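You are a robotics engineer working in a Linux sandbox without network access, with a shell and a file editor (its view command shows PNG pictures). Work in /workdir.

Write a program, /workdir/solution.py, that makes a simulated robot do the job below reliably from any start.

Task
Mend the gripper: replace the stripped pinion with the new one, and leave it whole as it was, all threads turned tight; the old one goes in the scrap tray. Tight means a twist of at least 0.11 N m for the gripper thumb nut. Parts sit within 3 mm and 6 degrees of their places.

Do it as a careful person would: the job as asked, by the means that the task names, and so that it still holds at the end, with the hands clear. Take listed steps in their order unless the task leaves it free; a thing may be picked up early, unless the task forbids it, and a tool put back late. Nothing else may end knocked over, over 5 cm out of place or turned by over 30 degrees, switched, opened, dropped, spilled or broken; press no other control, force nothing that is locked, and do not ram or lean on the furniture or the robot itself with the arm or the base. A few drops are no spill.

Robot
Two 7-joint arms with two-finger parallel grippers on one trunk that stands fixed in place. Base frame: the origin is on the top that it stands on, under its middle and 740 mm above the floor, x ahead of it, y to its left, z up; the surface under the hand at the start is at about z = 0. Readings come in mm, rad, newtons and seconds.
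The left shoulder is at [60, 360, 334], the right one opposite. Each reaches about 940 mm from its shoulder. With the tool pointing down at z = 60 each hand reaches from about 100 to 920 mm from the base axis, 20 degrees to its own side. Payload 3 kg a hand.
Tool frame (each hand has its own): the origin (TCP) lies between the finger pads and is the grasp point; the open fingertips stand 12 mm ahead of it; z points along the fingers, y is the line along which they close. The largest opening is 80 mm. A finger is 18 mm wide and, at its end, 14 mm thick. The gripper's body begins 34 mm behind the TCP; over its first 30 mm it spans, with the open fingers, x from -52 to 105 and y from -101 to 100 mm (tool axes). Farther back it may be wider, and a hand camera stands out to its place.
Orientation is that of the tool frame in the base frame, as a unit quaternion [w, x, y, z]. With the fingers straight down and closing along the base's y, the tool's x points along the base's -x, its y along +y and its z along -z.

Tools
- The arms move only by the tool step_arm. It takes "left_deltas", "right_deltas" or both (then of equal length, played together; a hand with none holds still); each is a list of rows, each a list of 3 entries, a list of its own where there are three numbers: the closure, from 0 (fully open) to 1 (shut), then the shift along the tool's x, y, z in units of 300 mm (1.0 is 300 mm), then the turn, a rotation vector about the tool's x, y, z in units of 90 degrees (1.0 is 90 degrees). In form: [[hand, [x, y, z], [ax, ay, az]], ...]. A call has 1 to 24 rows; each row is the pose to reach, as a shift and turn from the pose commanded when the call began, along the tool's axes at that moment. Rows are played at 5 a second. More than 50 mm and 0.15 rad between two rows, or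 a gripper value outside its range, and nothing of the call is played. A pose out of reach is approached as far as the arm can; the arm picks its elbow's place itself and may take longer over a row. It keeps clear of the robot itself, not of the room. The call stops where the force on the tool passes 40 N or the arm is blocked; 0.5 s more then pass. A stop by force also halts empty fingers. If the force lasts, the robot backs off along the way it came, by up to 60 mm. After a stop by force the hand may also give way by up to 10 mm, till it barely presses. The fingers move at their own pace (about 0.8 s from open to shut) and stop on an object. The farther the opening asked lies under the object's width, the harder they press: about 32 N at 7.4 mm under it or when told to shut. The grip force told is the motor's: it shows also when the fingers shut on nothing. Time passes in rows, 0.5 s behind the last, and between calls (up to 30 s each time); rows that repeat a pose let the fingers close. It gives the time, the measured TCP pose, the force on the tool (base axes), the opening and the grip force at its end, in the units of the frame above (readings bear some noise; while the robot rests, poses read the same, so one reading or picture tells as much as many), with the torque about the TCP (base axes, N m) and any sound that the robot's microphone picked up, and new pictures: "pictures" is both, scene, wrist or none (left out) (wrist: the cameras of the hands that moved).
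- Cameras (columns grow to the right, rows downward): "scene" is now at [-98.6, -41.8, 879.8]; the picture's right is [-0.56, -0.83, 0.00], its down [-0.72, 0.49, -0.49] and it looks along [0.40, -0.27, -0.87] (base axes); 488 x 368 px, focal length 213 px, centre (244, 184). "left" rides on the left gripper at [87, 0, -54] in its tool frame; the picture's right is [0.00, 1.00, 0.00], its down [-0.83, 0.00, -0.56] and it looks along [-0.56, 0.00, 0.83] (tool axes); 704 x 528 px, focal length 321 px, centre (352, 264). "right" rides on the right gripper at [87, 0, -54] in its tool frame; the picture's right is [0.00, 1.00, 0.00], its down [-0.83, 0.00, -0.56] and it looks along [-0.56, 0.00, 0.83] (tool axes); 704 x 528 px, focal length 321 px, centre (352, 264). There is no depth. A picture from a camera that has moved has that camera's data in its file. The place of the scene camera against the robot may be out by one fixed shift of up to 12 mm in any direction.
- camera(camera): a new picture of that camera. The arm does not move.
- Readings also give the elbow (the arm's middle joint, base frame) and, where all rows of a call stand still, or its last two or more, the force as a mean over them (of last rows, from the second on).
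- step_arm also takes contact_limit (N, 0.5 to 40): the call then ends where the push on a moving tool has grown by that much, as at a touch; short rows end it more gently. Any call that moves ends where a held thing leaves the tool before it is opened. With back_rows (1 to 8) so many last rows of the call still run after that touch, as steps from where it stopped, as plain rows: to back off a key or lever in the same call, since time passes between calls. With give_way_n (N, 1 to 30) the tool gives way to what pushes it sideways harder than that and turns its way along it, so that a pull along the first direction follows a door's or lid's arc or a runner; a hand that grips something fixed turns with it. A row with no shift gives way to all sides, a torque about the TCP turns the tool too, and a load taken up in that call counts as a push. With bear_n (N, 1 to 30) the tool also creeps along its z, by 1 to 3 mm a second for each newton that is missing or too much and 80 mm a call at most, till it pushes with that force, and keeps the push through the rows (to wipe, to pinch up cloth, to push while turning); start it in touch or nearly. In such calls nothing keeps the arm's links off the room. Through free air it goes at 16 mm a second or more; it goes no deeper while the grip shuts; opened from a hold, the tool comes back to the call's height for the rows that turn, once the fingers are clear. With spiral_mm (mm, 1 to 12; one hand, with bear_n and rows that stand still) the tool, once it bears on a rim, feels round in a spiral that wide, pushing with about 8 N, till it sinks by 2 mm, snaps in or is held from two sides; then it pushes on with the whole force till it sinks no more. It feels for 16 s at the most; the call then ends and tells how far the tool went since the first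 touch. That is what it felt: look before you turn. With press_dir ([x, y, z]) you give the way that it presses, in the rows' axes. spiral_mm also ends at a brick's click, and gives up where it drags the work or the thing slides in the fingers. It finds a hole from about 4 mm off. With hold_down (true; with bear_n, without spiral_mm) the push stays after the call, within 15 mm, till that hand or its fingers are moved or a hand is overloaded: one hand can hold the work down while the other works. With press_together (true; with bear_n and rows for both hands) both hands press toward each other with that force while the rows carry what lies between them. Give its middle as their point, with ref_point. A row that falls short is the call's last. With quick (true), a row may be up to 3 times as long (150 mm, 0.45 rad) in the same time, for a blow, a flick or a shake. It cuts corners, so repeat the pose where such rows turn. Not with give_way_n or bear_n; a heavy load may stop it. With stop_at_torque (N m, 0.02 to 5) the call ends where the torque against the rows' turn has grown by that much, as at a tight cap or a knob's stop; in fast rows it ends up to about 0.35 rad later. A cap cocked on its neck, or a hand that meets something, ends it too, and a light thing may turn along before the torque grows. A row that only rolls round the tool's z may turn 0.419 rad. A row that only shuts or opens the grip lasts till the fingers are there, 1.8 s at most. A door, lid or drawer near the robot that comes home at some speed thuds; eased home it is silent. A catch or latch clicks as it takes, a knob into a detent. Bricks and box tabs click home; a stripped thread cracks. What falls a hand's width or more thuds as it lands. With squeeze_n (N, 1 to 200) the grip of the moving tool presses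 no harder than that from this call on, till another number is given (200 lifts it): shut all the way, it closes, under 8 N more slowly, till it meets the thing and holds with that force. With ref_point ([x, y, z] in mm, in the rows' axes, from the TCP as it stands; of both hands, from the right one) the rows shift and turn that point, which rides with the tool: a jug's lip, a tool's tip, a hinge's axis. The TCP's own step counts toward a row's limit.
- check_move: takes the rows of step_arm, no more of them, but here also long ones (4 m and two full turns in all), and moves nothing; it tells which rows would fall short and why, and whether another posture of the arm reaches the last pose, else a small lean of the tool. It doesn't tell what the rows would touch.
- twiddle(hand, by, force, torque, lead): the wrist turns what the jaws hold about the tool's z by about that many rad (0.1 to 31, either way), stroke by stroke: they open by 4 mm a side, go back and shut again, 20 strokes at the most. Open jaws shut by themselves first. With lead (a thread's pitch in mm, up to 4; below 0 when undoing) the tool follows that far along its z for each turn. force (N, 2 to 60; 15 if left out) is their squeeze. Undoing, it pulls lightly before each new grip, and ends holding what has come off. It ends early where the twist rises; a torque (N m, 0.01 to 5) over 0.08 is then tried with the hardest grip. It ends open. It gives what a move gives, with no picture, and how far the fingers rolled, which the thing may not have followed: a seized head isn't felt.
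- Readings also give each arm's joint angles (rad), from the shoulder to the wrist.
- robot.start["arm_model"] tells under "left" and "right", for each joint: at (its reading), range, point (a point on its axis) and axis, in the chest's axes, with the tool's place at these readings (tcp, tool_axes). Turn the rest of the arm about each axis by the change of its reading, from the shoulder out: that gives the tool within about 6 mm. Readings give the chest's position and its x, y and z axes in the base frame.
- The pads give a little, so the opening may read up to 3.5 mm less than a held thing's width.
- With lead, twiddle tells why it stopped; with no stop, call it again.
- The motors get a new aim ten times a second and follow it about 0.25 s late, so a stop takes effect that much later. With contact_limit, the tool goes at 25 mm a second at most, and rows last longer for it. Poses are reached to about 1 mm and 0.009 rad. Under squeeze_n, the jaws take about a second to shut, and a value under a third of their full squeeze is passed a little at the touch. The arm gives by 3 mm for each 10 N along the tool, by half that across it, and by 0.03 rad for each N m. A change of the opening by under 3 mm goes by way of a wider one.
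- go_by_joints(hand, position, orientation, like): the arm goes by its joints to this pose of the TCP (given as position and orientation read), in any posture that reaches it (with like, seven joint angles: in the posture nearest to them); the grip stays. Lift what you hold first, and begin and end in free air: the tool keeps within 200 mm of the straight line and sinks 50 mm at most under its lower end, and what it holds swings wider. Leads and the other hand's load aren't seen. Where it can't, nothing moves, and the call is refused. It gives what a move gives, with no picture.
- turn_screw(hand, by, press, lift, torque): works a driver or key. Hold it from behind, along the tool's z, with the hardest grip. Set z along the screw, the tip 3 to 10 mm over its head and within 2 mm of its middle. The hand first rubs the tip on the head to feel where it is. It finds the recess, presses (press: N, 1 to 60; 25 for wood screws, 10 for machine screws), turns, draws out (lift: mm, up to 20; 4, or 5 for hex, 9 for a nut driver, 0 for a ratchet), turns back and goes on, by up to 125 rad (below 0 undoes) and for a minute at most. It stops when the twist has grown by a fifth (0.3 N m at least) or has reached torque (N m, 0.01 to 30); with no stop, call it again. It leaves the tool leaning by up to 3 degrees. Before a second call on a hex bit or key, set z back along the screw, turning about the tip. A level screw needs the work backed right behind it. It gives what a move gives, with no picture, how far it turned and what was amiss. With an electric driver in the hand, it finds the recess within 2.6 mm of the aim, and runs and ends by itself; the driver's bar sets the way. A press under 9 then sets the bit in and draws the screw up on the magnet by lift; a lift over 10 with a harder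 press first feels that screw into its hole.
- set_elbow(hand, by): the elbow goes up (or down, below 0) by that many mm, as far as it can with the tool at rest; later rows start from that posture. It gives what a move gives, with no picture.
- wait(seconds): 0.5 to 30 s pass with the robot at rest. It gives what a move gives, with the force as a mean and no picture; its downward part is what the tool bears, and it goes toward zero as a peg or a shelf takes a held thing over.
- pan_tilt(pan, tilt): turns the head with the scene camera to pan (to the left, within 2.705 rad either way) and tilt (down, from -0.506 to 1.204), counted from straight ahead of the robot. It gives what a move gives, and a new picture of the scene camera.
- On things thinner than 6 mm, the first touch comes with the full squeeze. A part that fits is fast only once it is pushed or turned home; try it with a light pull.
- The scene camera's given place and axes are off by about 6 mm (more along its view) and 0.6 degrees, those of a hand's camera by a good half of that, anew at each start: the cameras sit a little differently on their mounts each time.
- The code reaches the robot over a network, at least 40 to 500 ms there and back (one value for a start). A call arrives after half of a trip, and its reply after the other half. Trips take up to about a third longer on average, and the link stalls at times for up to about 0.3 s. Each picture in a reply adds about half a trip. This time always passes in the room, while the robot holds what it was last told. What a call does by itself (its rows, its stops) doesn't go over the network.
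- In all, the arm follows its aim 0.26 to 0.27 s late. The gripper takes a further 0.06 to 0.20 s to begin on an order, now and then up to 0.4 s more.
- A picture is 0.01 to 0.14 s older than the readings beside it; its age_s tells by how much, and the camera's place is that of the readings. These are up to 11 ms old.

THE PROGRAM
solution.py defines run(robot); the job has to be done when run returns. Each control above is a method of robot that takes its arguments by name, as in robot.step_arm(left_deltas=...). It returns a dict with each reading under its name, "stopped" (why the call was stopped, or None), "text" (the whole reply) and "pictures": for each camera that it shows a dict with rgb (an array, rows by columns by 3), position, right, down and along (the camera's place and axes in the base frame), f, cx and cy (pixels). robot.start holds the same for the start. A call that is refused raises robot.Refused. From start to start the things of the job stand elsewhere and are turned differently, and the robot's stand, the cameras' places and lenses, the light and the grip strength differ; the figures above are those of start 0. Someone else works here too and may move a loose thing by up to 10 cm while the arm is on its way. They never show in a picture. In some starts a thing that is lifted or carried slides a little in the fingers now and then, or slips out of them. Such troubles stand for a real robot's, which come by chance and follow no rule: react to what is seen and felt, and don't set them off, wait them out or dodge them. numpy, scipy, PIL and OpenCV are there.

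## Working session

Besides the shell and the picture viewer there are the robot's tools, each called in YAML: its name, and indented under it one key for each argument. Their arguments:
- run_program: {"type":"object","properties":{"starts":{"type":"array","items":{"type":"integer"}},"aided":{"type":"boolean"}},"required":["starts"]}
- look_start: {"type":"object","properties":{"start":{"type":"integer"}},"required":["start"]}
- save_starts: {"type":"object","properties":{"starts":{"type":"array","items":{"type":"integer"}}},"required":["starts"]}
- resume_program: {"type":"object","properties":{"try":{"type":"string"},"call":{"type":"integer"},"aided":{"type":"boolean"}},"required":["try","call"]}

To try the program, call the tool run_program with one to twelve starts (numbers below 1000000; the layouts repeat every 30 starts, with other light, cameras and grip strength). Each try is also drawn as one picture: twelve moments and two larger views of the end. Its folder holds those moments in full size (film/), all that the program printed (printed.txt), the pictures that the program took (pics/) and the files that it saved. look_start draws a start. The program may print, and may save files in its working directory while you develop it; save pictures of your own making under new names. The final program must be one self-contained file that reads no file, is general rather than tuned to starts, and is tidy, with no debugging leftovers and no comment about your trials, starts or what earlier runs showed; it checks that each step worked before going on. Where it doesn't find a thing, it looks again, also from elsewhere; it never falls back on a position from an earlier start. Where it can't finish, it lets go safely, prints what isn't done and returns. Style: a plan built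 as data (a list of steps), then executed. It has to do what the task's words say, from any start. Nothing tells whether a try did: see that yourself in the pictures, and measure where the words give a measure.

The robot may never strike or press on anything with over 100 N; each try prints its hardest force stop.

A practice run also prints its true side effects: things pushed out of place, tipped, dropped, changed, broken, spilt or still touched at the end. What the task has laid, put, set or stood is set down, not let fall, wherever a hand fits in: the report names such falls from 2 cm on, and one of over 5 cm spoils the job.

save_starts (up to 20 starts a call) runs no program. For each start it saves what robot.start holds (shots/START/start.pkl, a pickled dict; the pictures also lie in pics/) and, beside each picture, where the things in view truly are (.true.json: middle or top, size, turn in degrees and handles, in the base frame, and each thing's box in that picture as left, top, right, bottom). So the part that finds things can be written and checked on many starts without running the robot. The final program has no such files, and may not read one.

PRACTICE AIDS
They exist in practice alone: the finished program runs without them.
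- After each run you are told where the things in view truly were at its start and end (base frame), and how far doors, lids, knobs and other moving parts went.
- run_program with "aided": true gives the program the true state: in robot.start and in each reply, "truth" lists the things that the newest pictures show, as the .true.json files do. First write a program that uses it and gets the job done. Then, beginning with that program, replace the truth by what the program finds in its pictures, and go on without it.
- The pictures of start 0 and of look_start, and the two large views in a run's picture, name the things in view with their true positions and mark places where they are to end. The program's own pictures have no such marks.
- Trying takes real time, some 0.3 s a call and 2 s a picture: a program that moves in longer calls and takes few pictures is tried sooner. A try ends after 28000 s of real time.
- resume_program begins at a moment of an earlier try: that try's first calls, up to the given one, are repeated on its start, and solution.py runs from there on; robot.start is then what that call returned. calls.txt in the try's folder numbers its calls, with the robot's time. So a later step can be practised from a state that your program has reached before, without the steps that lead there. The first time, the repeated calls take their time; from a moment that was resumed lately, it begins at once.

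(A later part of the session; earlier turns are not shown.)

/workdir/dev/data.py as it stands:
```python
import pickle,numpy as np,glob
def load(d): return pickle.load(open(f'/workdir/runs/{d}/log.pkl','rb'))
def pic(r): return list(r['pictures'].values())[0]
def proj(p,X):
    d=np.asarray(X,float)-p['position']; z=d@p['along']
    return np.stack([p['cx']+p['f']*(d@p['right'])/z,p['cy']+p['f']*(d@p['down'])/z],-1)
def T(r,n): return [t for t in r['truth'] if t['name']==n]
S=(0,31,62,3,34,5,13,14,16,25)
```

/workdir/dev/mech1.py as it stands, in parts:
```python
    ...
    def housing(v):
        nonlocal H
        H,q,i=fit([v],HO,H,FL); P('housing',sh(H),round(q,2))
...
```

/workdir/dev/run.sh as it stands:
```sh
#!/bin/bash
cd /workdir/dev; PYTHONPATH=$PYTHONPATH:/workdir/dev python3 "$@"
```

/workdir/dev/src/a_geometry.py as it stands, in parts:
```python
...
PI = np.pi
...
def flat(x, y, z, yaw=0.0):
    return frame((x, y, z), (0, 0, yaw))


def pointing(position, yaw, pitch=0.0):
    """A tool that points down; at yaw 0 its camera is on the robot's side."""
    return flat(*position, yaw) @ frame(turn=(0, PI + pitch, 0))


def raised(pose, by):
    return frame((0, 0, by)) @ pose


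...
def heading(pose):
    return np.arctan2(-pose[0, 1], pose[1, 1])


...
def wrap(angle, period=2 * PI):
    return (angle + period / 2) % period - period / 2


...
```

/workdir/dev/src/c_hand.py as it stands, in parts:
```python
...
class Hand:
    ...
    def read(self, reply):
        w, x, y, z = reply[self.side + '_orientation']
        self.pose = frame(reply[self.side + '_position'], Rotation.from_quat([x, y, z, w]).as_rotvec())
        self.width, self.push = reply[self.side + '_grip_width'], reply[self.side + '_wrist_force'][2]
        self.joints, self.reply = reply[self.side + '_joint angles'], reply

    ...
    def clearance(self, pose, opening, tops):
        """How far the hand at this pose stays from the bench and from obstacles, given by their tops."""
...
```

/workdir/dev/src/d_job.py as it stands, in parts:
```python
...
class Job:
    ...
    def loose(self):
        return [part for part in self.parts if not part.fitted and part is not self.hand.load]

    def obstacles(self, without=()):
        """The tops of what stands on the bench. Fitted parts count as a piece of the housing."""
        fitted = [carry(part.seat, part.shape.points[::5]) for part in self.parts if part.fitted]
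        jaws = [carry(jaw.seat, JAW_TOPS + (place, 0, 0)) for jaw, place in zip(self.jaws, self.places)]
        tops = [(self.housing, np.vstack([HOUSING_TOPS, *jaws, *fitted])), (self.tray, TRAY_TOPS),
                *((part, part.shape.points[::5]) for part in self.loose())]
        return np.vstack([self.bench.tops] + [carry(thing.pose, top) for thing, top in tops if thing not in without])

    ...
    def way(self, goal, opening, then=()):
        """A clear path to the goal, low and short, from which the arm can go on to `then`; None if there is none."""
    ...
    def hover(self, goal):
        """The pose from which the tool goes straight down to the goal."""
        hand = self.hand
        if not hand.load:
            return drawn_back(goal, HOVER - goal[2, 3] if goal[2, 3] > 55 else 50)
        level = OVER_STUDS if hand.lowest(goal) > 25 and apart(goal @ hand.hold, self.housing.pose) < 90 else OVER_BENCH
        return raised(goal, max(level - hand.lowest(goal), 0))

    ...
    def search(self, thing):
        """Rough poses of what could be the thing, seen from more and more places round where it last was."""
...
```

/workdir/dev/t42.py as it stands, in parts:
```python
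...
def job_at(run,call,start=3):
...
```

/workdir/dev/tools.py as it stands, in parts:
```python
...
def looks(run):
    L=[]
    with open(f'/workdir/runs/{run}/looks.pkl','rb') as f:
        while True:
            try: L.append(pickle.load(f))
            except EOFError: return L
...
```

run_program:
  starts: [1234,1256,1247,1243,1242,1244,1255,1259,1231,1249,1252,1253]
  aided: true

```text
start 1234: the program ran to its end; ended at 1144 s after 981 calls; force stops 0; side effects: none; picture: runs/040_start1234/film.png
truly, at the start (base frame, mm): gripper housing middle [209.0, -229.0, 33.0], turned -95.0 degrees; gripper jaw middle [200.0, -242.0, 65.0], turned -95.0 degrees; gripper jaw middle [218.0, -216.0, 65.0], turned 85.0 degrees; pinion middle [258.0, -16.0, 12.0], turned 122.0 degrees; bearing bridge middle [209.0, -229.0, 51.0], turned -95.0 degrees; gripper thumb nut middle [169.0, -226.0, 63.0], turned -95.0 degrees; gripper thumb nut middle [249.0, -232.0, 63.0], turned -95.0 degrees; grip scrap tray top [286.0, -404.0, 4.0], turned -62.0 degrees; gripper leaflet middle [527.0, -102.0, 133.0], turned -88.0 degrees; scrap tray middle [286.0, -404.0, 12.0], turned -62.0 degrees; pinion board middle [321.0, 88.0, 7.0], turned -82.0 degrees
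truly, at the end (base frame, mm): gripper housing middle [209.0, -228.0, 33.0], turned -95.0 degrees; gripper jaw middle [200.0, -240.0, 65.0], turned -95.0 degrees; gripper jaw middle [218.0, -216.0, 65.0], turned 85.0 degrees; pinion middle [209.0, -228.0, 48.0], turned 53.0 degrees; bearing bridge middle [209.0, -228.0, 51.0], turned -95.0 degrees; gripper thumb nut middle [169.0, -225.0, 63.0], turned 5.0 degrees; gripper thumb nut middle [249.0, -232.0, 63.0], turned 81.0 degrees; stripped pinion middle [295.0, -420.0, 16.0], turned -122.0 degrees; grip scrap tray top [286.0, -403.0, 4.0], turned -62.0 degrees
The gripper is mended, and the stripped pinion is in the scrap tray.

start 1256: the program ran to its end; ended at 1193 s after 946 calls; force stops 0; side effects: none; picture: runs/040_start1256/film.png
truly, at the start (base frame, mm): gripper housing middle [170.0, -170.0, 33.0], turned -60.0 degrees; gripper jaw middle [170.0, -185.0, 65.0], turned -60.0 degrees; gripper jaw middle [170.0, -154.0, 65.0], turned 120.0 degrees; pinion middle [342.0, -193.0, 12.0], turned 100.0 degrees; bearing bridge middle [170.0, -170.0, 51.0], turned -60.0 degrees; grip scrap tray top [375.0, -451.0, 4.0], turned -71.0 degrees; gripper leaflet middle [604.0, -185.0, 133.0], turned -99.0 degrees; scrap tray middle [375.0, -451.0, 12.0], turned -71.0 degrees; pinion board middle [353.0, 35.0, 7.0], turned -96.0 degrees
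truly, at the end (base frame, mm): gripper housing middle [170.0, -169.0, 33.0], turned -60.0 degrees; gripper jaw middle [170.0, -185.0, 65.0], turned -60.0 degrees; gripper jaw middle [170.0, -153.0, 65.0], turned 120.0 degrees; pinion middle [170.0, -169.0, 48.0], turned 88.0 degrees; bearing bridge middle [170.0, -169.0, 51.0], turned -60.0 degrees; gripper thumb nut middle [135.0, -189.0, 63.0], turned 124.0 degrees; gripper thumb nut middle [204.0, -149.0, 63.0], turned 113.0 degrees; grip scrap tray top [375.0, -451.0, 4.0], turned -71.0 degrees
The gripper is mended, and the stripped pinion is in the scrap tray.

start 1247: the program ran to its end; ended at 1228 s after 874 calls; force stops 0; side effects: none; picture: runs/040_start1247/film.png
truly, at the start (base frame, mm): gripper housing middle [211.0, -191.0, 33.0], turned -95.0 degrees; gripper jaw middle [202.0, -204.0, 65.0], turned -95.0 degrees; gripper jaw middle [220.0, -178.0, 65.0], turned 85.0 degrees; pinion middle [321.0, -89.0, 12.0], turned -143.0 degrees; bearing bridge middle [211.0, -191.0, 51.0], turned -95.0 degrees; grip scrap tray top [294.0, -393.0, 4.0], turned -112.0 degrees; gripper leaflet middle [521.0, -269.0, 133.0], turned -86.0 degrees; scrap tray middle [294.0, -393.0, 12.0], turned -112.0 degrees; pinion board middle [271.0, 128.0, 7.0], turned -108.0 degrees
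truly, at the end (base frame, mm): gripper housing middle [211.0, -191.0, 33.0], turned -95.0 degrees; gripper jaw middle [202.0, -203.0, 65.0], turned -95.0 degrees; gripper jaw middle [220.0, -179.0, 65.0], turned 85.0 degrees; pinion middle [211.0, -190.0, 48.0], turned -156.0 degrees; bearing bridge middle [211.0, -191.0, 51.0], turned -95.0 degrees; gripper thumb nut middle [171.0, -187.0, 63.0], turned -80.0 degrees; gripper thumb nut middle [251.0, -194.0, 63.0], turned 80.0 degrees; stripped pinion middle [300.0, -380.0, 16.0], turned -110.0 degrees; grip scrap tray top [294.0, -393.0, 4.0], turned -112.0 degrees
The gripper is mended, and the stripped pinion is in the scrap tray.

start 1243: the program ran to its end; ended at 1616 s after 1001 calls; force stops 0; side effects: none; picture: runs/040_start1243/film.png
truly, at the start (base frame, mm): gripper housing middle [123.0, 126.0, 33.0], turned -146.0 degrees; gripper jaw middle [107.0, 125.0, 65.0], turned -146.0 degrees; gripper jaw middle [139.0, 127.0, 65.0], turned 34.0 degrees; pinion middle [414.0, 248.0, 12.0], turned 130.0 degrees; bearing bridge middle [123.0, 126.0, 51.0], turned -146.0 degrees; gripper thumb nut middle [101.0, 159.0, 63.0], turned -146.0 degrees; grip scrap tray top [362.0, 102.0, 4.0], turned -78.0 degrees; gripper leaflet middle [591.0, 205.0, 133.0], turned -95.0 degrees; scrap tray middle [362.0, 102.0, 12.0], turned -78.0 degrees; pinion board middle [362.0, 426.0, 7.0], turned -59.0 degrees
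truly, at the end (base frame, mm): gripper housing middle [124.0, 125.0, 33.0], turned -146.0 degrees; gripper jaw middle [109.0, 124.0, 65.0], turned -146.0 degrees; gripper jaw middle [139.0, 125.0, 65.0], turned 34.0 degrees; pinion middle [124.0, 125.0, 48.0], turned 151.0 degrees; bearing bridge middle [124.0, 124.0, 51.0], turned -146.0 degrees; gripper thumb nut middle [101.0, 158.0, 63.0], turned 30.0 degrees; gripper thumb nut middle [146.0, 92.0, 63.0], turned 43.0 degrees; stripped pinion middle [361.0, 121.0, 16.0], turned -139.0 degrees; grip scrap tray top [362.0, 102.0, 4.0], turned -78.0 degrees
The gripper is mended, and the stripped pinion is in the scrap tray.

start 1242: the program ran to its end; ended at 1196 s after 952 calls; force stops 0; side effects: none; picture: runs/040_start1242/film.png
truly, at the start (base frame, mm): gripper housing middle [305.0, -65.0, 33.0], turned -104.0 degrees; gripper jaw middle [294.0, -76.0, 65.0], turned -104.0 degrees; gripper jaw middle [316.0, -54.0, 65.0], turned 76.0 degrees; pinion middle [105.0, -154.0, 12.0], turned -27.0 degrees; bearing bridge middle [305.0, -65.0, 51.0], turned -104.0 degrees; gripper thumb nut middle [266.0, -55.0, 63.0], turned -104.0 degrees; gripper thumb nut middle [344.0, -75.0, 63.0], turned -104.0 degrees; gripper leaflet middle [503.0, -140.0, 133.0], turned -92.0 degrees; scrap tray middle [265.0, -397.0, 12.0], turned -103.0 degrees; pinion board middle [302.0, 141.0, 7.0], turned -108.0 degrees
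truly, at the end (base frame, mm): gripper housing middle [305.0, -66.0, 33.0], turned -105.0 degrees; gripper jaw middle [295.0, -77.0, 65.0], turned -105.0 degrees; gripper jaw middle [317.0, -54.0, 65.0], turned 75.0 degrees; pinion middle [305.0, -66.0, 48.0], turned 14.0 degrees; bearing bridge middle [305.0, -66.0, 51.0], turned -104.0 degrees; gripper thumb nut middle [267.0, -55.0, 63.0], turned -177.0 degrees; gripper thumb nut middle [344.0, -76.0, 63.0], turned -2.0 degrees; stripped pinion middle [268.0, -385.0, 16.0], turned -134.0 degrees; grip scrap tray top [266.0, -398.0, 4.0], turned -103.0 degrees
The gripper is mended, and the stripped pinion is in the scrap tray.

start 1244: the program ran to its end; ended at 1347 s after 1018 calls; force stops 0; side effects: none; picture: runs/040_start1244/film.png
truly, at the start (base frame, mm): gripper housing middle [405.0, -162.0, 33.0], turned -96.0 degrees; gripper jaw middle [396.0, -174.0, 65.0], turned -96.0 degrees; gripper jaw middle [414.0, -149.0, 65.0], turned 84.0 degrees; pinion middle [405.0, 135.0, 20.0], turned -91.0 degrees; bearing bridge middle [405.0, -162.0, 51.0], turned -96.0 degrees; gripper thumb nut middle [365.0, -157.0, 63.0], turned -96.0 degrees; gripper thumb nut middle [445.0, -166.0, 63.0], turned -96.0 degrees; stripped pinion middle [405.0, -162.0, 48.0], turned -96.0 degrees; grip scrap tray top [387.0, -382.0, 4.0], turned -114.0 degrees; scrap tray middle [387.0, -382.0, 12.0], turned -114.0 degrees; gripper leaflet middle [576.0, -206.0, 133.0], turned -90.0 degrees; pinion board middle [371.0, 130.0, 7.0], turned -96.0 degrees
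truly, at the end (base frame, mm): gripper housing middle [405.0, -162.0, 33.0], turned -96.0 degrees; gripper jaw middle [396.0, -174.0, 65.0], turned -96.0 degrees; gripper jaw middle [414.0, -149.0, 65.0], turned 84.0 degrees; pinion middle [405.0, -162.0, 48.0], turned 23.0 degrees; bearing bridge middle [405.0, -162.0, 51.0], turned -97.0 degrees; gripper thumb nut middle [365.0, -158.0, 63.0], turned -70.0 degrees; gripper thumb nut middle [445.0, -166.0, 63.0], turned 76.0 degrees; stripped pinion middle [389.0, -387.0, 16.0], turned -96.0 degrees; grip scrap tray top [387.0, -382.0, 4.0], turned -114.0 degrees
Could not put on the bearing bridge: the bearing bridge slipped out of the fingers
The gripper is mended, and the stripped pinion is in the scrap tray.

start 1255: the program ran to its end; ended at 1173 s after 892 calls; force stops 0; side effects: none; picture: runs/040_start1255/film.png
truly, at the start (base frame, mm): gripper housing middle [141.0, -125.0, 33.0], turned -98.0 degrees; gripper jaw middle [131.0, -137.0, 65.0], turned -98.0 degrees; gripper jaw middle [150.0, -112.0, 65.0], turned 82.0 degrees; pinion middle [311.0, 81.0, 12.0], turned -117.0 degrees; bearing bridge middle [141.0, -125.0, 51.0], turned -98.0 degrees; gripper thumb nut middle [101.0, -119.0, 63.0], turned -98.0 degrees; gripper thumb nut middle [180.0, -130.0, 63.0], turned -98.0 degrees; grip scrap tray top [341.0, -283.0, 4.0], turned -82.0 degrees; gripper leaflet middle [598.0, -182.0, 133.0], turned -90.0 degrees; scrap tray middle [341.0, -283.0, 12.0], turned -82.0 degrees
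truly, at the end (base frame, mm): gripper housing middle [145.0, -126.0, 33.0], turned -93.0 degrees; gripper jaw middle [137.0, -139.0, 65.0], turned -94.0 degrees; gripper jaw middle [154.0, -114.0, 65.0], turned 86.0 degrees; pinion middle [145.0, -126.0, 48.0], turned -97.0 degrees; bearing bridge middle [146.0, -126.0, 51.0], turned -93.0 degrees; gripper thumb nut middle [105.0, -124.0, 63.0], turned 107.0 degrees; gripper thumb nut middle [185.0, -128.0, 63.0], turned 98.0 degrees; stripped pinion middle [337.0, -267.0, 16.0], turned -96.0 degrees; grip scrap tray top [341.0, -283.0, 4.0], turned -82.0 degrees
Could not screw on the first thumb nut: the first thumb nut slipped out of the fingers
The gripper is mended, and the stripped pinion is in the scrap tray.

start 1259: the program ran to its end; ended at 1104 s after 911 calls; force stops 0; side effects: none; picture: runs/040_start1259/film.png
truly, at the start (base frame, mm): gripper housing middle [177.0, -110.0, 33.0], turned -87.0 degrees; gripper jaw middle [170.0, -124.0, 65.0], turned -87.0 degrees; gripper jaw middle [185.0, -96.0, 65.0], turned 93.0 degrees; pinion middle [168.0, 152.0, 12.0], turned 56.0 degrees; bearing bridge middle [177.0, -110.0, 51.0], turned -87.0 degrees; grip scrap tray top [310.0, -110.0, 4.0], turned 65.0 degrees; gripper leaflet middle [501.0, -96.0, 133.0], turned -93.0 degrees; scrap tray middle [310.0, -110.0, 12.0], turned 65.0 degrees; pinion board middle [276.0, 178.0, 7.0], turned -112.0 degrees
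truly, at the end (base frame, mm): gripper housing middle [178.0, -110.0, 33.0], turned -87.0 degrees; gripper jaw middle [171.0, -122.0, 65.0], turned -87.0 degrees; gripper jaw middle [185.0, -96.0, 65.0], turned 93.0 degrees; pinion middle [178.0, -110.0, 48.0], turned 61.0 degrees; bearing bridge middle [177.0, -110.0, 51.0], turned -87.0 degrees; gripper thumb nut middle [138.0, -112.0, 63.0], turned 111.0 degrees; gripper thumb nut middle [218.0, -108.0, 63.0], turned 73.0 degrees; stripped pinion middle [313.0, -111.0, 16.0], turned -87.0 degrees; grip scrap tray top [310.0, -110.0, 4.0], turned 65.0 degrees
Could not put in the new pinion: a pose was out of reach
The gripper is mended, and the stripped pinion is in the scrap tray.

start 1231: the program ran to its end; ended at 1287 s after 1042 calls; force stops 0; side effects: none; picture: runs/040_start1231/film.png
truly, at the start (base frame, mm): gripper housing middle [302.0, -53.0, 33.0], turned -117.0 degrees; gripper jaw middle [288.0, -62.0, 65.0], turned -117.0 degrees; gripper jaw middle [315.0, -45.0, 65.0], turned 63.0 degrees; pinion middle [140.0, -175.0, 12.0], turned 50.0 degrees; bearing bridge middle [302.0, -53.0, 51.0], turned -117.0 degrees; grip scrap tray top [262.0, -230.0, 4.0], turned -164.0 degrees; gripper leaflet middle [493.0, -269.0, 133.0], turned -90.0 degrees; pinion board middle [290.0, 132.0, 7.0], turned -110.0 degrees; scrap tray middle [262.0, -230.0, 12.0], turned -164.0 degrees
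truly, at the end (base frame, mm): gripper housing middle [303.0, -53.0, 33.0], turned -117.0 degrees; gripper jaw middle [290.0, -61.0, 65.0], turned -117.0 degrees; gripper jaw middle [316.0, -45.0, 65.0], turned 63.0 degrees; pinion middle [303.0, -53.0, 48.0], turned 29.0 degrees; bearing bridge middle [303.0, -53.0, 51.0], turned -117.0 degrees; gripper thumb nut middle [267.0, -35.0, 63.0], turned -55.0 degrees; gripper thumb nut middle [338.0, -71.0, 63.0], turned 52.0 degrees; stripped pinion middle [247.0, -237.0, 16.0], turned -140.0 degrees; grip scrap tray top [262.0, -230.0, 4.0], turned -164.0 degrees
The gripper is mended, and the stripped pinion is in the scrap tray.

start 1249: the program ran to its end; ended at 1058 s after 905 calls; force stops 0; side effects: none; picture: runs/040_start1249/film.png
truly, at the start (base frame, mm): gripper housing middle [228.0, 35.0, 33.0], turned -92.0 degrees; gripper jaw middle [220.0, 22.0, 65.0], turned -92.0 degrees; gripper jaw middle [236.0, 48.0, 65.0], turned 88.0 degrees; pinion middle [380.0, 92.0, 12.0], turned 136.0 degrees; bearing bridge middle [228.0, 35.0, 51.0], turned -92.0 degrees; gripper thumb nut middle [188.0, 36.0, 63.0], turned -92.0 degrees; grip scrap tray top [251.0, -155.0, 4.0], turned -102.0 degrees; gripper leaflet middle [556.0, 144.0, 133.0], turned -95.0 degrees; pinion board middle [293.0, 325.0, 7.0], turned -118.0 degrees; scrap tray middle [251.0, -155.0, 12.0], turned -102.0 degrees
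truly, at the end (base frame, mm): gripper housing middle [228.0, 37.0, 33.0], turned -91.0 degrees; gripper jaw middle [220.0, 24.0, 65.0], turned -91.0 degrees; gripper jaw middle [236.0, 49.0, 65.0], turned 88.0 degrees; pinion middle [228.0, 37.0, 48.0], turned 178.0 degrees; bearing bridge middle [228.0, 37.0, 51.0], turned -91.0 degrees; gripper thumb nut middle [188.0, 37.0, 63.0], turned 86.0 degrees; gripper thumb nut middle [268.0, 36.0, 63.0], turned 89.0 degrees; stripped pinion middle [254.0, -138.0, 16.0], turned -75.0 degrees; grip scrap tray top [251.0, -155.0, 4.0], turned -102.0 degrees
The gripper is mended, and the stripped pinion is in the scrap tray.

start 1252: the program ran to its end; ended at 960 s after 793 calls; force stops 0; side effects: none; picture: runs/040_start1252/film.png
truly, at the start (base frame, mm): gripper housing middle [368.0, -104.0, 33.0], turned -66.0 degrees; gripper jaw middle [367.0, -120.0, 65.0], turned -66.0 degrees; gripper jaw middle [370.0, -89.0, 65.0], turned 114.0 degrees; pinion middle [334.0, 92.0, 17.0], turned 146.0 degrees; bearing bridge middle [368.0, -104.0, 51.0], turned -66.0 degrees; gripper thumb nut middle [332.0, -120.0, 63.0], turned -66.0 degrees; gripper thumb nut middle [405.0, -88.0, 63.0], turned -66.0 degrees; grip scrap tray top [346.0, -342.0, 4.0], turned -65.0 degrees; gripper leaflet middle [600.0, -69.0, 133.0], turned -95.0 degrees; scrap tray middle [346.0, -342.0, 12.0], turned -65.0 degrees; pinion board middle [341.0, 148.0, 7.0], turned -80.0 degrees
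truly, at the end (base frame, mm): gripper housing middle [370.0, -104.0, 33.0], turned -69.0 degrees; gripper jaw middle [367.0, -119.0, 65.0], turned -70.0 degrees; gripper jaw middle [372.0, -90.0, 65.0], turned 110.0 degrees; pinion middle [370.0, -104.0, 48.0], turned -131.0 degrees; bearing bridge middle [370.0, -104.0, 51.0], turned -69.0 degrees; gripper thumb nut middle [332.0, -118.0, 63.0], turned 24.0 degrees; gripper thumb nut middle [407.0, -90.0, 63.0], turned -52.0 degrees; stripped pinion middle [340.0, -327.0, 16.0], turned -64.0 degrees; grip scrap tray top [346.0, -342.0, 4.0], turned -65.0 degrees
The gripper is mended, and the stripped pinion is in the scrap tray.

start 1253: the program ran to its end; ended at 1057 s after 787 calls; force stops 0; side effects: none; picture: runs/040_start1253/film.png
truly, at the start (base frame, mm): gripper housing middle [308.0, -100.0, 33.0], turned -56.0 degrees; gripper jaw middle [309.0, -116.0, 65.0], turned -56.0 degrees; gripper jaw middle [307.0, -85.0, 65.0], turned 124.0 degrees; bearing bridge middle [308.0, -100.0, 51.0], turned -56.0 degrees; grip scrap tray top [286.0, -276.0, 4.0], turned -1.0 degrees; gripper leaflet middle [545.0, -212.0, 133.0], turned -84.0 degrees; pinion board middle [311.0, 134.0, 7.0], turned -97.0 degrees; scrap tray middle [286.0, -276.0, 12.0], turned -1.0 degrees
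truly, at the end (base frame, mm): gripper housing middle [314.0, -105.0, 33.0], turned -47.0 degrees; gripper jaw middle [318.0, -120.0, 65.0], turned -48.0 degrees; gripper jaw middle [310.0, -90.0, 65.0], turned 133.0 degrees; pinion middle [314.0, -105.0, 48.0], turned 133.0 degrees; bearing bridge middle [314.0, -105.0, 51.0], turned -47.0 degrees; gripper thumb nut middle [284.0, -132.0, 63.0], turned 119.0 degrees; gripper thumb nut middle [343.0, -77.0, 63.0], turned 128.0 degrees; stripped pinion middle [269.0, -278.0, 16.0], turned -29.0 degrees; grip scrap tray top [286.0, -276.0, 4.0], turned -1.0 degrees
The gripper is mended, and the stripped pinion is in the scrap tray.
```

```bash
cd /workdir/dev; cp -r src src_040; python3 sm.py 040 | cut -c1-400; cat > t55.py <<'E'
from tools import *
import os,re
for run in sorted(os.listdir('/workdir/runs')):
    if run[:3]!='040': continue
    out=open(f'/workdir/runs/{run}/out.txt').read()
    t0=float(re.search(r'(\S+) c\d+ +STEP leave the jaws',out)[1])
    rows=[]
    for l in looks(run):
        if l['t']<t0: continue
        h=[t for t in l['truth'] if t['name']=='gripper housing']; ns=[t for t in l['truth'] if 'nut' in t['name']]
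        if h and len(ns)==2: rows.append([int(wrap(n['yaw']-h[0]['yaw'],360)) for n in sorted(ns,key=lambda n:n['centre'][0])])
    print(run,rows[0],rows[-1],len(rows))
E
./run.sh t55.py
```

```text
start1231 L J[ 0.1 -0. ] SLIDE [toftn] e +3 e [tostn] e +11 SLIDE -12 J[-2.3 -0.6] JOINTS JOINTS J[-2.1 -0.9] shift e e J[-0.6 -0.7] e rub:pinp@62.7 J[-1.6 -1.2] e e rub:softn@76.0 [softn] e -3 rub:sostn@76.8 [sostn] e -7 [tftn] [tstn] -5 J[-3.6 -4.6] shift J[-3. 0.1] shift J[-0.5 -0.2] SLIDE +12 JOINTS 1282.7s  (0.8 -0.8 0.0 y0.1 t0)
start1234 L J[-0.1 -0.1] SLIDE [toftn] -3 [tostn] +8 J[-0.1 0.5] JOINTS J[-0.1 0.6] rub:pinp@62.4 J[-0.7 -0.8] rub:pobb@61.0 [softn] e [softn 0.9] halt -4 [sostn] -4 [tftn] -9 [tstn] J[-0.8 -0.4] SLIDE +10 JOINTS 1141.2s  (1.0 0.3 0.0 y-0.4 t0)
start1242 L J[0.5 0. ] SLIDE [toftn] [tostn] e +4 J[-0.3 -0. ] J[-0.4 0.6] rub:pinp@62.5 J[-1.1 -0.1] rub:softn@77.0 e [softn] e -7 [sostn 2.4] e -6 [tftn] [tstn 2.4] J[-1.3 0.4] shift J[0.4 0.2] SLIDE +7 JOINTS 1194.3s  (-0.1 -0.9 0.0 y-0.4 t0)
start1243 R e J[-0.3 0.5] SLIDE [toftn] e +5 [tostn] e +6 SLIDE -10 J[-0.7 -0.4] J[-0.8 -0.6] rub:pinp@62.1 J[-1.7 -1.6] rub:pobb@59.5 [softn] [sostn] -5 [tftn] +8 [tstn] J[-4. -2.1] shift J[-0.3 -1.3] shift J[-0.3 -0.1] SLIDE JOINTS 1614.7s  (-0.2 -1.6 0.0 y0.2 t0)
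start1244 L J[-0.1 -0.2] SLIDE [toftn] +5 [tostn 2.4] +4 SLIDE -9 J[-0.4 0.3] J[-0.7 0.2] rub:pinp@62.7 J[-1.2 -0.8] DROP DROP F! JOINTS [softn] -23 [sostn] -19 [tftn] [tstn] J[-2.2 -3.1] shift e J[-2. -0.7] shift J[-0.1 -0.5] SLIDE +39 JOINTS 1343.2s  (-0.3 0.1 0.0 y0.2 t0)
start1247 L J[0. 0.1] SLIDE [toftn] -5 [tostn] +3 J[-1.2 1.1] e e J[-1. 1.] J[-0.7 0.8] [softn] -3 [sostn] e [tftn] [tstn] +5 J[-1.6 -0.4] shift J[-0.8 -0.6] SLIDE JOINTS 1225.5s  (0.3 -0.0 0.0 y0.0 t0)
start1249 R J[ 0.3 -0.4] [toftn] e +13 SLIDE -14 [tostn] e +5 J[-0.9 -0.3] J[-1.1 -0.2] shift J[-0.1 -0.2] J[-0.2 -0.2] e rub:softn@76.9 e e [softn] rub:sostn@76.4 [sostn] e -11 [tftn] [tstn] J[-0.4 -1.5] e e SLIDE e +7 JOINTS 1054.2s  (1.9 0.3 0.0 y0.9 t0)
start1252 L J[-0.1 0. ] [toftn] [tostn] J[0.2 0.9] J[0.1 0.8] rub:pinp@62.4 J[-0.7 -0.4] [softn] -3 [sostn] [tftn] [tstn] J[-1.3 -0.2] JOINTS 958.8s  (-0.2 -0.8 0.0 y-3.0 t0)
start1253 L J[-0.3 -0.3] [toftn] [tostn] +5 J[-0.2 0.5] J[-0.1 0.4] e J[-0. 0.4] rub:softn@75.7 [softn] [sostn] +6 [tftn] [tstn] J[-0.3 -0. ] JOINTS 1055.8s  (-7.0 -2.7 0.0 y9.0 t0)
start1255 L J[-0.1 -0. ] [toftn] +5 [tostn] +5 J[-1.1 0. ] J[-1.1 -0. ] J[-1.1 0. ] DROP DROP F! JOINTS [softn] -3 rub:sostn@76.9 e [sostn] e [tftn] [tstn] J[-1.6 0.2] shift J[-0.9 0.2] JOINTS 1169.8s  (-0.2 -4.6 0.0 y5.0 t0)
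start1256 L J[ 0. -0.3] SLIDE [toftn] +6 [tostn] +6 SLIDE -11 J[ 0.2 -0.1] e JOINTS JOINTS J[ 0.3 -0.1] rub:pinp@62.2 J[-0.3 -1. ] e rub:pobb@59.7 rub:softn@75.9 [softn] -7 [sostn] e [tftn] [tstn] J[-1.2 -0. ] shift J[0.2 0. ] SLIDE +5 JOINTS 1191.6s  (1.1 -0.1 0.0 y0.0 t0)
start1259 L J[-0. -0.4] SLIDE [toftn] [tostn] e +4 J[ 0.1 -0.9] e J[-0.1 -0.7] F! JOINTS e J[ 0.2 -1. ] e rub:pinp@61.8 J[-0.8 -1.5] [softn] e rub:sostn@76.7 [sostn] e +4 [tftn] [tstn] +3 J[-1.2 -1.5] shift J[-0.4 -1.5] SLIDE -13 JOINTS 1100.8s  (0.1 -0.4 0.0 y-0.2 t0)
040_start1231 [62, 169] [62, 169] 9
040_start1234 [100, 176] [100, 176] 5
040_start1242 [-72, 103] [-72, 103] 7
040_start1243 [176, -171] [176, -171] 11
040_start1244 [26, 171] [26, 172] 9
040_start1247 [16, 175] [15, 175] 7
040_start1249 [178, -180] [177, -180] 6
040_start1252 [93, 17] [93, 17] 3
040_start1253 [166, 175] [166, 175] 3
040_start1255 [-161, -169] [-160, -169] 5
040_start1256 [-177, 173] [-176, 173] 7
040_start1259 [-161, 161] [-162, 160] 7
```

```bash
cd /workdir/dev; for s in 1244 1255 1259; do echo == $s; grep -v "   x " ../runs/040_start$s/out.txt | grep -B5 -A12 FAULT | sed 's/   */ /g' | cut -c1-175; done
```

```text
== 1244
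 673.0 c485 pick_up bearing bridge
 677.3 c489 track bearing bridge . -> True q0.87 #46 (234.8 16.3 0.0 y179.9 t0) err[ 0.8 0.3 -0.1] y-0 T0 
 690.3 c500 lift bearing bridge (234.8 16.3 0.0 y179.9 t0) -> None w27.7 hold[-27.1 0. 12.8] inhand0 lean0
 690.3 c500 put_in bearing bridge
 693.5 c503 ! {} row 8 (left hand): the held thing left the tool; th [222.6, -6.6, 134.1] yaw -0.01 F [0.7, 0.3, 0.3] w 18.5
 693.5 c503 FAULT put on the bearing bridge the bearing bridge slipped out of the fingers [2.199, -0.056, -1.068, 2.723, -0.115, 0.452, 1.223]
 693.5 c503 recover 
 694.7 c504 retreat 
 700.1 c507 joints [0.791, -1.07, -0.892, 2.41, -0.75, 1.576, 0.696] [-0.452, -0.559, 0.003, 2.466, 0.002, 1.236, -0.003] 
 700.1 c507 STEP put on the bearing bridge [-0.452, -0.559, 0.003]
 700.1 c507 install bearing bridge
 700.1 c507 find bearing bridge
 718.8 c516 examine bearing bridge [222.6 -6.6 0. ] -> True q0.64 #49 (232.9 18.2 0.0 y171.4 t0) err[-0.1 0.2 -0.1] y-1 T0 rel[167. 146. 4.] 
 718.8 c516 fetch bearing bridge
 718.8 c516 pick_up bearing bridge
 728.0 c520 track bearing bridge . -> True q0.86 #50 (233.3 18.6 0.0 y171.3 t0) err[ 0.3 0.6 -0.1] y-1 T0 
 743.7 c534 lift bearing bridge (233.3 18.6 0.0 y171.3 t0) -> None w27.2 hold[-27.2 -0. 12.9] inhand0 lean0
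 743.7 c534 put_in bearing bridge
== 1255
 623.6 c458 pick_up first thumb nut
 627.5 c462 track first thumb nut . -> True q0.96 #50 (234.6 -0.9 0.0 y53.1 t0) err[-0.4 -0.9 -0. ] y0 T0 
 635.3 c468 lift first thumb nut (234.6 -0.9 0.0 y53.1 t0) -> None w23.2 hold[-0. 0. 15.5] inhand0 lean0
 635.3 c468 put_in first thumb nut
 641.1 c471 ! {} row 16 (left hand): the held thing left the tool; t [192.9, -128.1, 98.5] yaw -1.29 F [-0.6, -0.3, -0.6] w 14.1
 641.1 c471 FAULT screw on the first thumb nut the first thumb nut slipped out of the fingers [1.087, 0.307, 0.202, 2.374, -0.141, 0.473, 0.113]
 641.1 c471 recover 
 643.7 c474 retreat 
 649.6 c477 joints [0.072, -0.635, -0.445, 2.463, -0.265, 1.274, 0.239] [-0.443, -0.56, -0.003, 2.468, -0.005, 1.232, 0.009] 
 649.6 c477 STEP screw on the first thumb nut [-0.443, -0.56, -0.003]
 649.6 c477 run_down first thumb nut
 649.6 c477 install first thumb nut
 649.6 c477 find first thumb nut
 670.0 c486 track gripper housing . -> True q0.58 #53 (141.3 -127.3 0.0 y91.5 t0) err[ 0.3 0.7 -0. ] y-1 T0 jaws[-13.5, 12.1]
 670.0 c486 examine first thumb nut [ 192.9 -128.1 0. ] -> True q0.90 #53 (234.7 -125.0 0.0 y106.5 t0) err[ 0.7 0. -0.1] y0 T0 rel[ -0. -93. 8.] 
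 670.0 c486 fetch first thumb nut
 670.0 c486 pick_up first thumb nut
 675.3 c490 track first thumb nut . -> True q0.91 #54 (234.3 -124.9 0.0 y106.5 t0) err[ 0.3 0.1 -0.1] y0 T0 
== 1259
 508.2 c390 install new pinion
 508.2 c390 fetch new pinion
 508.2 c390 pick_up new pinion
 516.3 c409 track new pinion . -> True q0.92 #36 (168.5 151.6 0.0 y-4.5 t0) err[ 0.5 -0.4 0. ] y-0 T0 
 529.5 c420 ! {} [169.0, 151.4, 40.3] yaw -1.65 F [0.7, 0.3, -0.2] w 14.7
 529.5 c420 FAULT put in the new pinion a pose was out of reach [1.03, 0.073, -0.002, 3.032, -0.517, 0.274, -0.112]
 529.5 c420 recover 
 531.3 c423 put_down 
 534.0 c427 check_hold . -> None q1.00 #37 hold[-6.2 -0. 25.7] err[-0.3 -0.3 -0.4] y-0 T1
 537.8 c429 ! {'contact_limit': 2.5} row 6 (left hand): the force on the tool changed by [175.1, 75.3, 26.4] yaw -1.57 F [-0.4, 0.8, 0.4] w 14.7
 541.1 c431 let_go -> None 
 542.0 c432 track new pinion . -> True q0.92 #38 (175.2 75.6 0.0 y0.8 t0) err[ 0.2 -0.4 0. ] y-0 T0 
 542.0 c432 retreat 
 546.7 c435 joints [-0.415, -0.552, -0.033, 2.466, -0.017, 1.23, 0.01] [-0.443, -0.559, -0.007, 2.464, -0.002, 1.237, 0.0] 
 546.7 c435 STEP put in the new pinion [-0.443, -0.559, -0.007]
 546.7 c435 mesh new pinion
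 546.7 c435 remove new pinion
 546.7 c435 restore 
```

```bash
cd /workdir/dev; awk '/STEP screw on the first/{on=1} /STEP leave/{on=0} on' ../runs/040_start1244/out.txt | grep -v "   x " | grep -E "span|!|track gripper|STEP|check_seat" | sed 's/   */ /g' | cut -c1-190; cat > t56.py <<'E'
from t42 import *
import re
out=open('/workdir/runs/040_start1244/out.txt').read()
c=int(re.search(r'c(\d+) +STEP put on the bearing',out)[1])
job=job_at('040_start1244',c); h=job.hand; b=job.bridge
print([ (p.name,p.pose[:2,3].round()) for p in job.loose()], job.housing.pose[:2,3])
h.load=b; h.held=27.5; h.hold=inv(pointing((-27,0,13),0)); h.aim=raised(b.pose@inv(h.hold),36)
goal=job.hover(job.housing.pose@b.seat@inv(h.hold)); g2=job.hover(job.housing.pose@b.seat@flat(0,0,0,PI)@inv(h.hold))
for g in (goal,g2):
    path=job.way(g,27); tops=job.obstacles()
    print(heading(g)); print([(*p[:3,3].round(),round(h.clearance(p,27.5,tops))) for p in path])
E
./run.sh t56.py | sed 's/np.float64//g; s/[()]//g'; awk '$1>=690 && $1<=693.6' ../runs/040_start1244/out.txt | cut -c1-200
```

```text
 765.5 c551 STEP screw on the first thumb nut [0.618, 0.476, 0.435]
 789.7 c573 track gripper housing . -> True q0.46 #54 (363.3 -160.7 0.0 y85.2 t0) err[ 0.3 0.3 -0. ] y-1 T0 jaws[-13.0, 12.5]
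 798.0 c580 ! {'contact_limit': 3} row 7 (left hand): the force on the tool changed by [322.7, -156.9, 75.7] yaw -1.13 F [0.8, 0.6, 0.4] w 23.0
 803.4 c586 track gripper housing . -> True q0.62 #55 (362.4 -160.2 0.0 y84.8 t0) err[ 0.4 -0.2 -0. ] y-0 T0 jaws[-12.7, 12.0]
 803.4 c586 check_seat first thumb nut . -> -0.00 q0.99 #55 err[-0.4 0.5 -0.1] y0 T0
 821.1 c617 span -2.7..0.5 top 77.0 z 78.6
 964.7 c686 ! {'stop_at_torque': 0.09} row 24 (left hand): the torque grew by the amount a [324.6, -157.5, 70.6] yaw -2.16 F [-1.1, -0.5, 0.9] w 22.8
 970.6 c689 STEP screw on the second thumb nut [0.209, 0.606, 0.915]
 995.1 c711 track gripper housing . -> True q0.60 #57 (354.1 -178.3 0.0 y62.0 t0) err[ 0.1 -0.3 -0. ] y0 T0 jaws[-13.8, 12.1]
 998.3 c715 track gripper housing . -> True q0.62 #58 (354.4 -178.2 0.0 y62.0 t0) err[ 0.4 -0.2 -0. ] y0 T0 jaws[-14.0, 11.8]
1006.4 c722 ! {'contact_limit': 3} row 7 (left hand): the force on the tool changed by [390.6, -198.0, 76.9] yaw -0.75 F [0.1, -0.7, 0.7] w 23.1
1011.7 c728 track gripper housing . -> True q0.65 #59 (354.0 -178.1 0.0 y62.1 t0) err[-0. -0.1 -0. ] y0 T0 jaws[-13.1, 11.9]
1011.7 c728 check_seat second thumb nut . -> -0.35 q0.97 #59 err[ 0.3 0.2 -0.1] y0 T0
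1023.2 c752 span -2.6..0.6 top 76.7 z 79.2
1168.8 c822 ! {'stop_at_torque': 0.09} row 12 (left hand): the torque grew by the amount a [389.3, -198.8, 70.8] yaw -0.74 F [0.8, 1.1, 1.7] w 23.5
1174.4 c825 STEP tighten the first thumb nut [0.414, 0.684, 0.695]
1177.2 c829 track gripper housing . -> False q0.19 #60 (354.0 -178.1 0.0 y62.1 t0) err[ -7. -10.1 -0. ] y18 T0 jaws[4.8, 20.1]
1182.4 c835 track gripper housing . -> True q0.69 #62 (360.6 -167.7 0.0 y43.5 t0) err[-0.4 0.3 0. ] y-0 T0 jaws[-10.8, 10.9]
1185.3 c839 track gripper housing . -> True q0.71 #63 (360.7 -167.8 0.0 y43.5 t0) err[-0.3 0.2 0. ] y-0 T0 jaws[-10.7, 10.9]
1185.3 c839 check_seat first thumb nut . -> -5.98 q0.99 #63 err[0.1 0.2 6. ] y0 T0
1200.6 c867 span -2.7..0.5 top 71.0 z 72.4
1209.5 c874 ! {'stop_at_torque': 0.18} row 5 (left hand): the torque grew by the amount as [334.0, -139.5, 70.8] yaw -1.09 F [0.4, -0.5, 0.5] w 22.6
1213.9 c877 STEP tighten the second thumb nut [0.255, 0.517, 0.824]
1216.5 c881 track gripper housing . -> True q0.61 #64 (362.1 -166.4 0.0 y44.7 t0) err[ 0.1 -0.4 0. ] y-0 T0 jaws[-11.2, 11.5]
1216.5 c881 check_seat second thumb nut . -> -6.12 q0.97 #64 err[0.3 0.2 6. ] y0 T0
1227.9 c905 span -2.6..0.6 top 71.0 z 72.6
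1237.0 c912 ! {'stop_at_torque': 0.18} row 6 (left hand): the torque grew by the amount as [391.0, -196.3, 71.0] yaw -1.18 F [-1.5, 1.9, 1.4] w 23.1
['first thumb nut', array[249., -74.], 'second thumb nut', array[325., -16.], 'bearing bridge', array[234.,  16.], 'stripped pinion', array[ 390., -388.]] [ 363.96 -161.13]
3.057082189190605
[261.0, 16.0, 70.0, 42, 261.0, 16.0, 92.0, 62, 261.0, 16.0, 114.0, 62, 261.0, 16.0, 135.0, 75, 261.0, 16.0, 135.0, 75, 277.0, -7.0, 135.0, 71, 293.0, -29.0, 135.0, 56, 309.0, -52.0, 135.0, 42, 325.0, -75.0, 135.0, 28, 341.0, -97.0, 135.0, 28, 357.0, -119.0, 135.0, 28, 374.0, -141.0, 135.0, 28, 391.0, -163.0, 135.0, 28, 391.0, -163.0, 135.0, 28, 391.0, -163.0, 115.0, 9, 391.0, -163.0, 96.0, 8]
-0.08451046439918865
[261.0, 16.0, 70.0, 42, 261.0, 16.0, 92.0, 62, 261.0, 16.0, 114.0, 62, 261.0, 16.0, 135.0, 75, 261.0, 16.0, 135.0, 75, 265.0, 8.0, 135.0, 75, 269.0, 1.0, 135.0, 75, 273.0, -7.0, 135.0, 75, 276.0, -15.0, 135.0, 75, 280.0, -23.0, 135.0, 75, 283.0, -31.0, 135.0, 75, 287.0, -39.0, 135.0, 65, 291.0, -47.0, 135.0, 54, 294.0, -55.0, 135.0, 47, 298.0, -63.0, 135.0, 42, 301.0, -70.0, 135.0, 33, 304.0, -78.0, 135.0, 32, 308.0, -86.0, 135.0, 28, 311.0, -94.0, 135.0, 28, 314.0, -102.0, 135.0, 28, 318.0, -110.0, 135.0, 28, 321.0, -118.0, 135.0, 28, 324.0, -127.0, 135.0, 28, 328.0, -135.0, 135.0, 28, 331.0, -143.0, 135.0, 28, 334.0, -151.0, 135.0, 28, 337.0, -159.0, 135.0, 28, 337.0, -159.0, 135.0, 28, 337.0, -159.0, 115.0, 9, 337.0, -159.0, 96.0, 8]
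 690.3 c500      lift bearing bridge (234.8 16.3 0.0 y179.9 t0) -> None w27.7 hold[-27.1   0.   12.8] inhand0 lean0
 690.3 c500    put_in bearing bridge
 693.5 c503        ! {} row 8 (left hand): the held thing left the tool; th [222.6, -6.6, 134.1] yaw -0.01 F [0.7, 0.3, 0.3] w 18.5
 693.5 c503   FAULT put on the bearing bridge the bearing bridge slipped out of the fingers [2.199, -0.056, -1.068, 2.723, -0.115, 0.452, 1.223]
 693.5 c503   recover 
```

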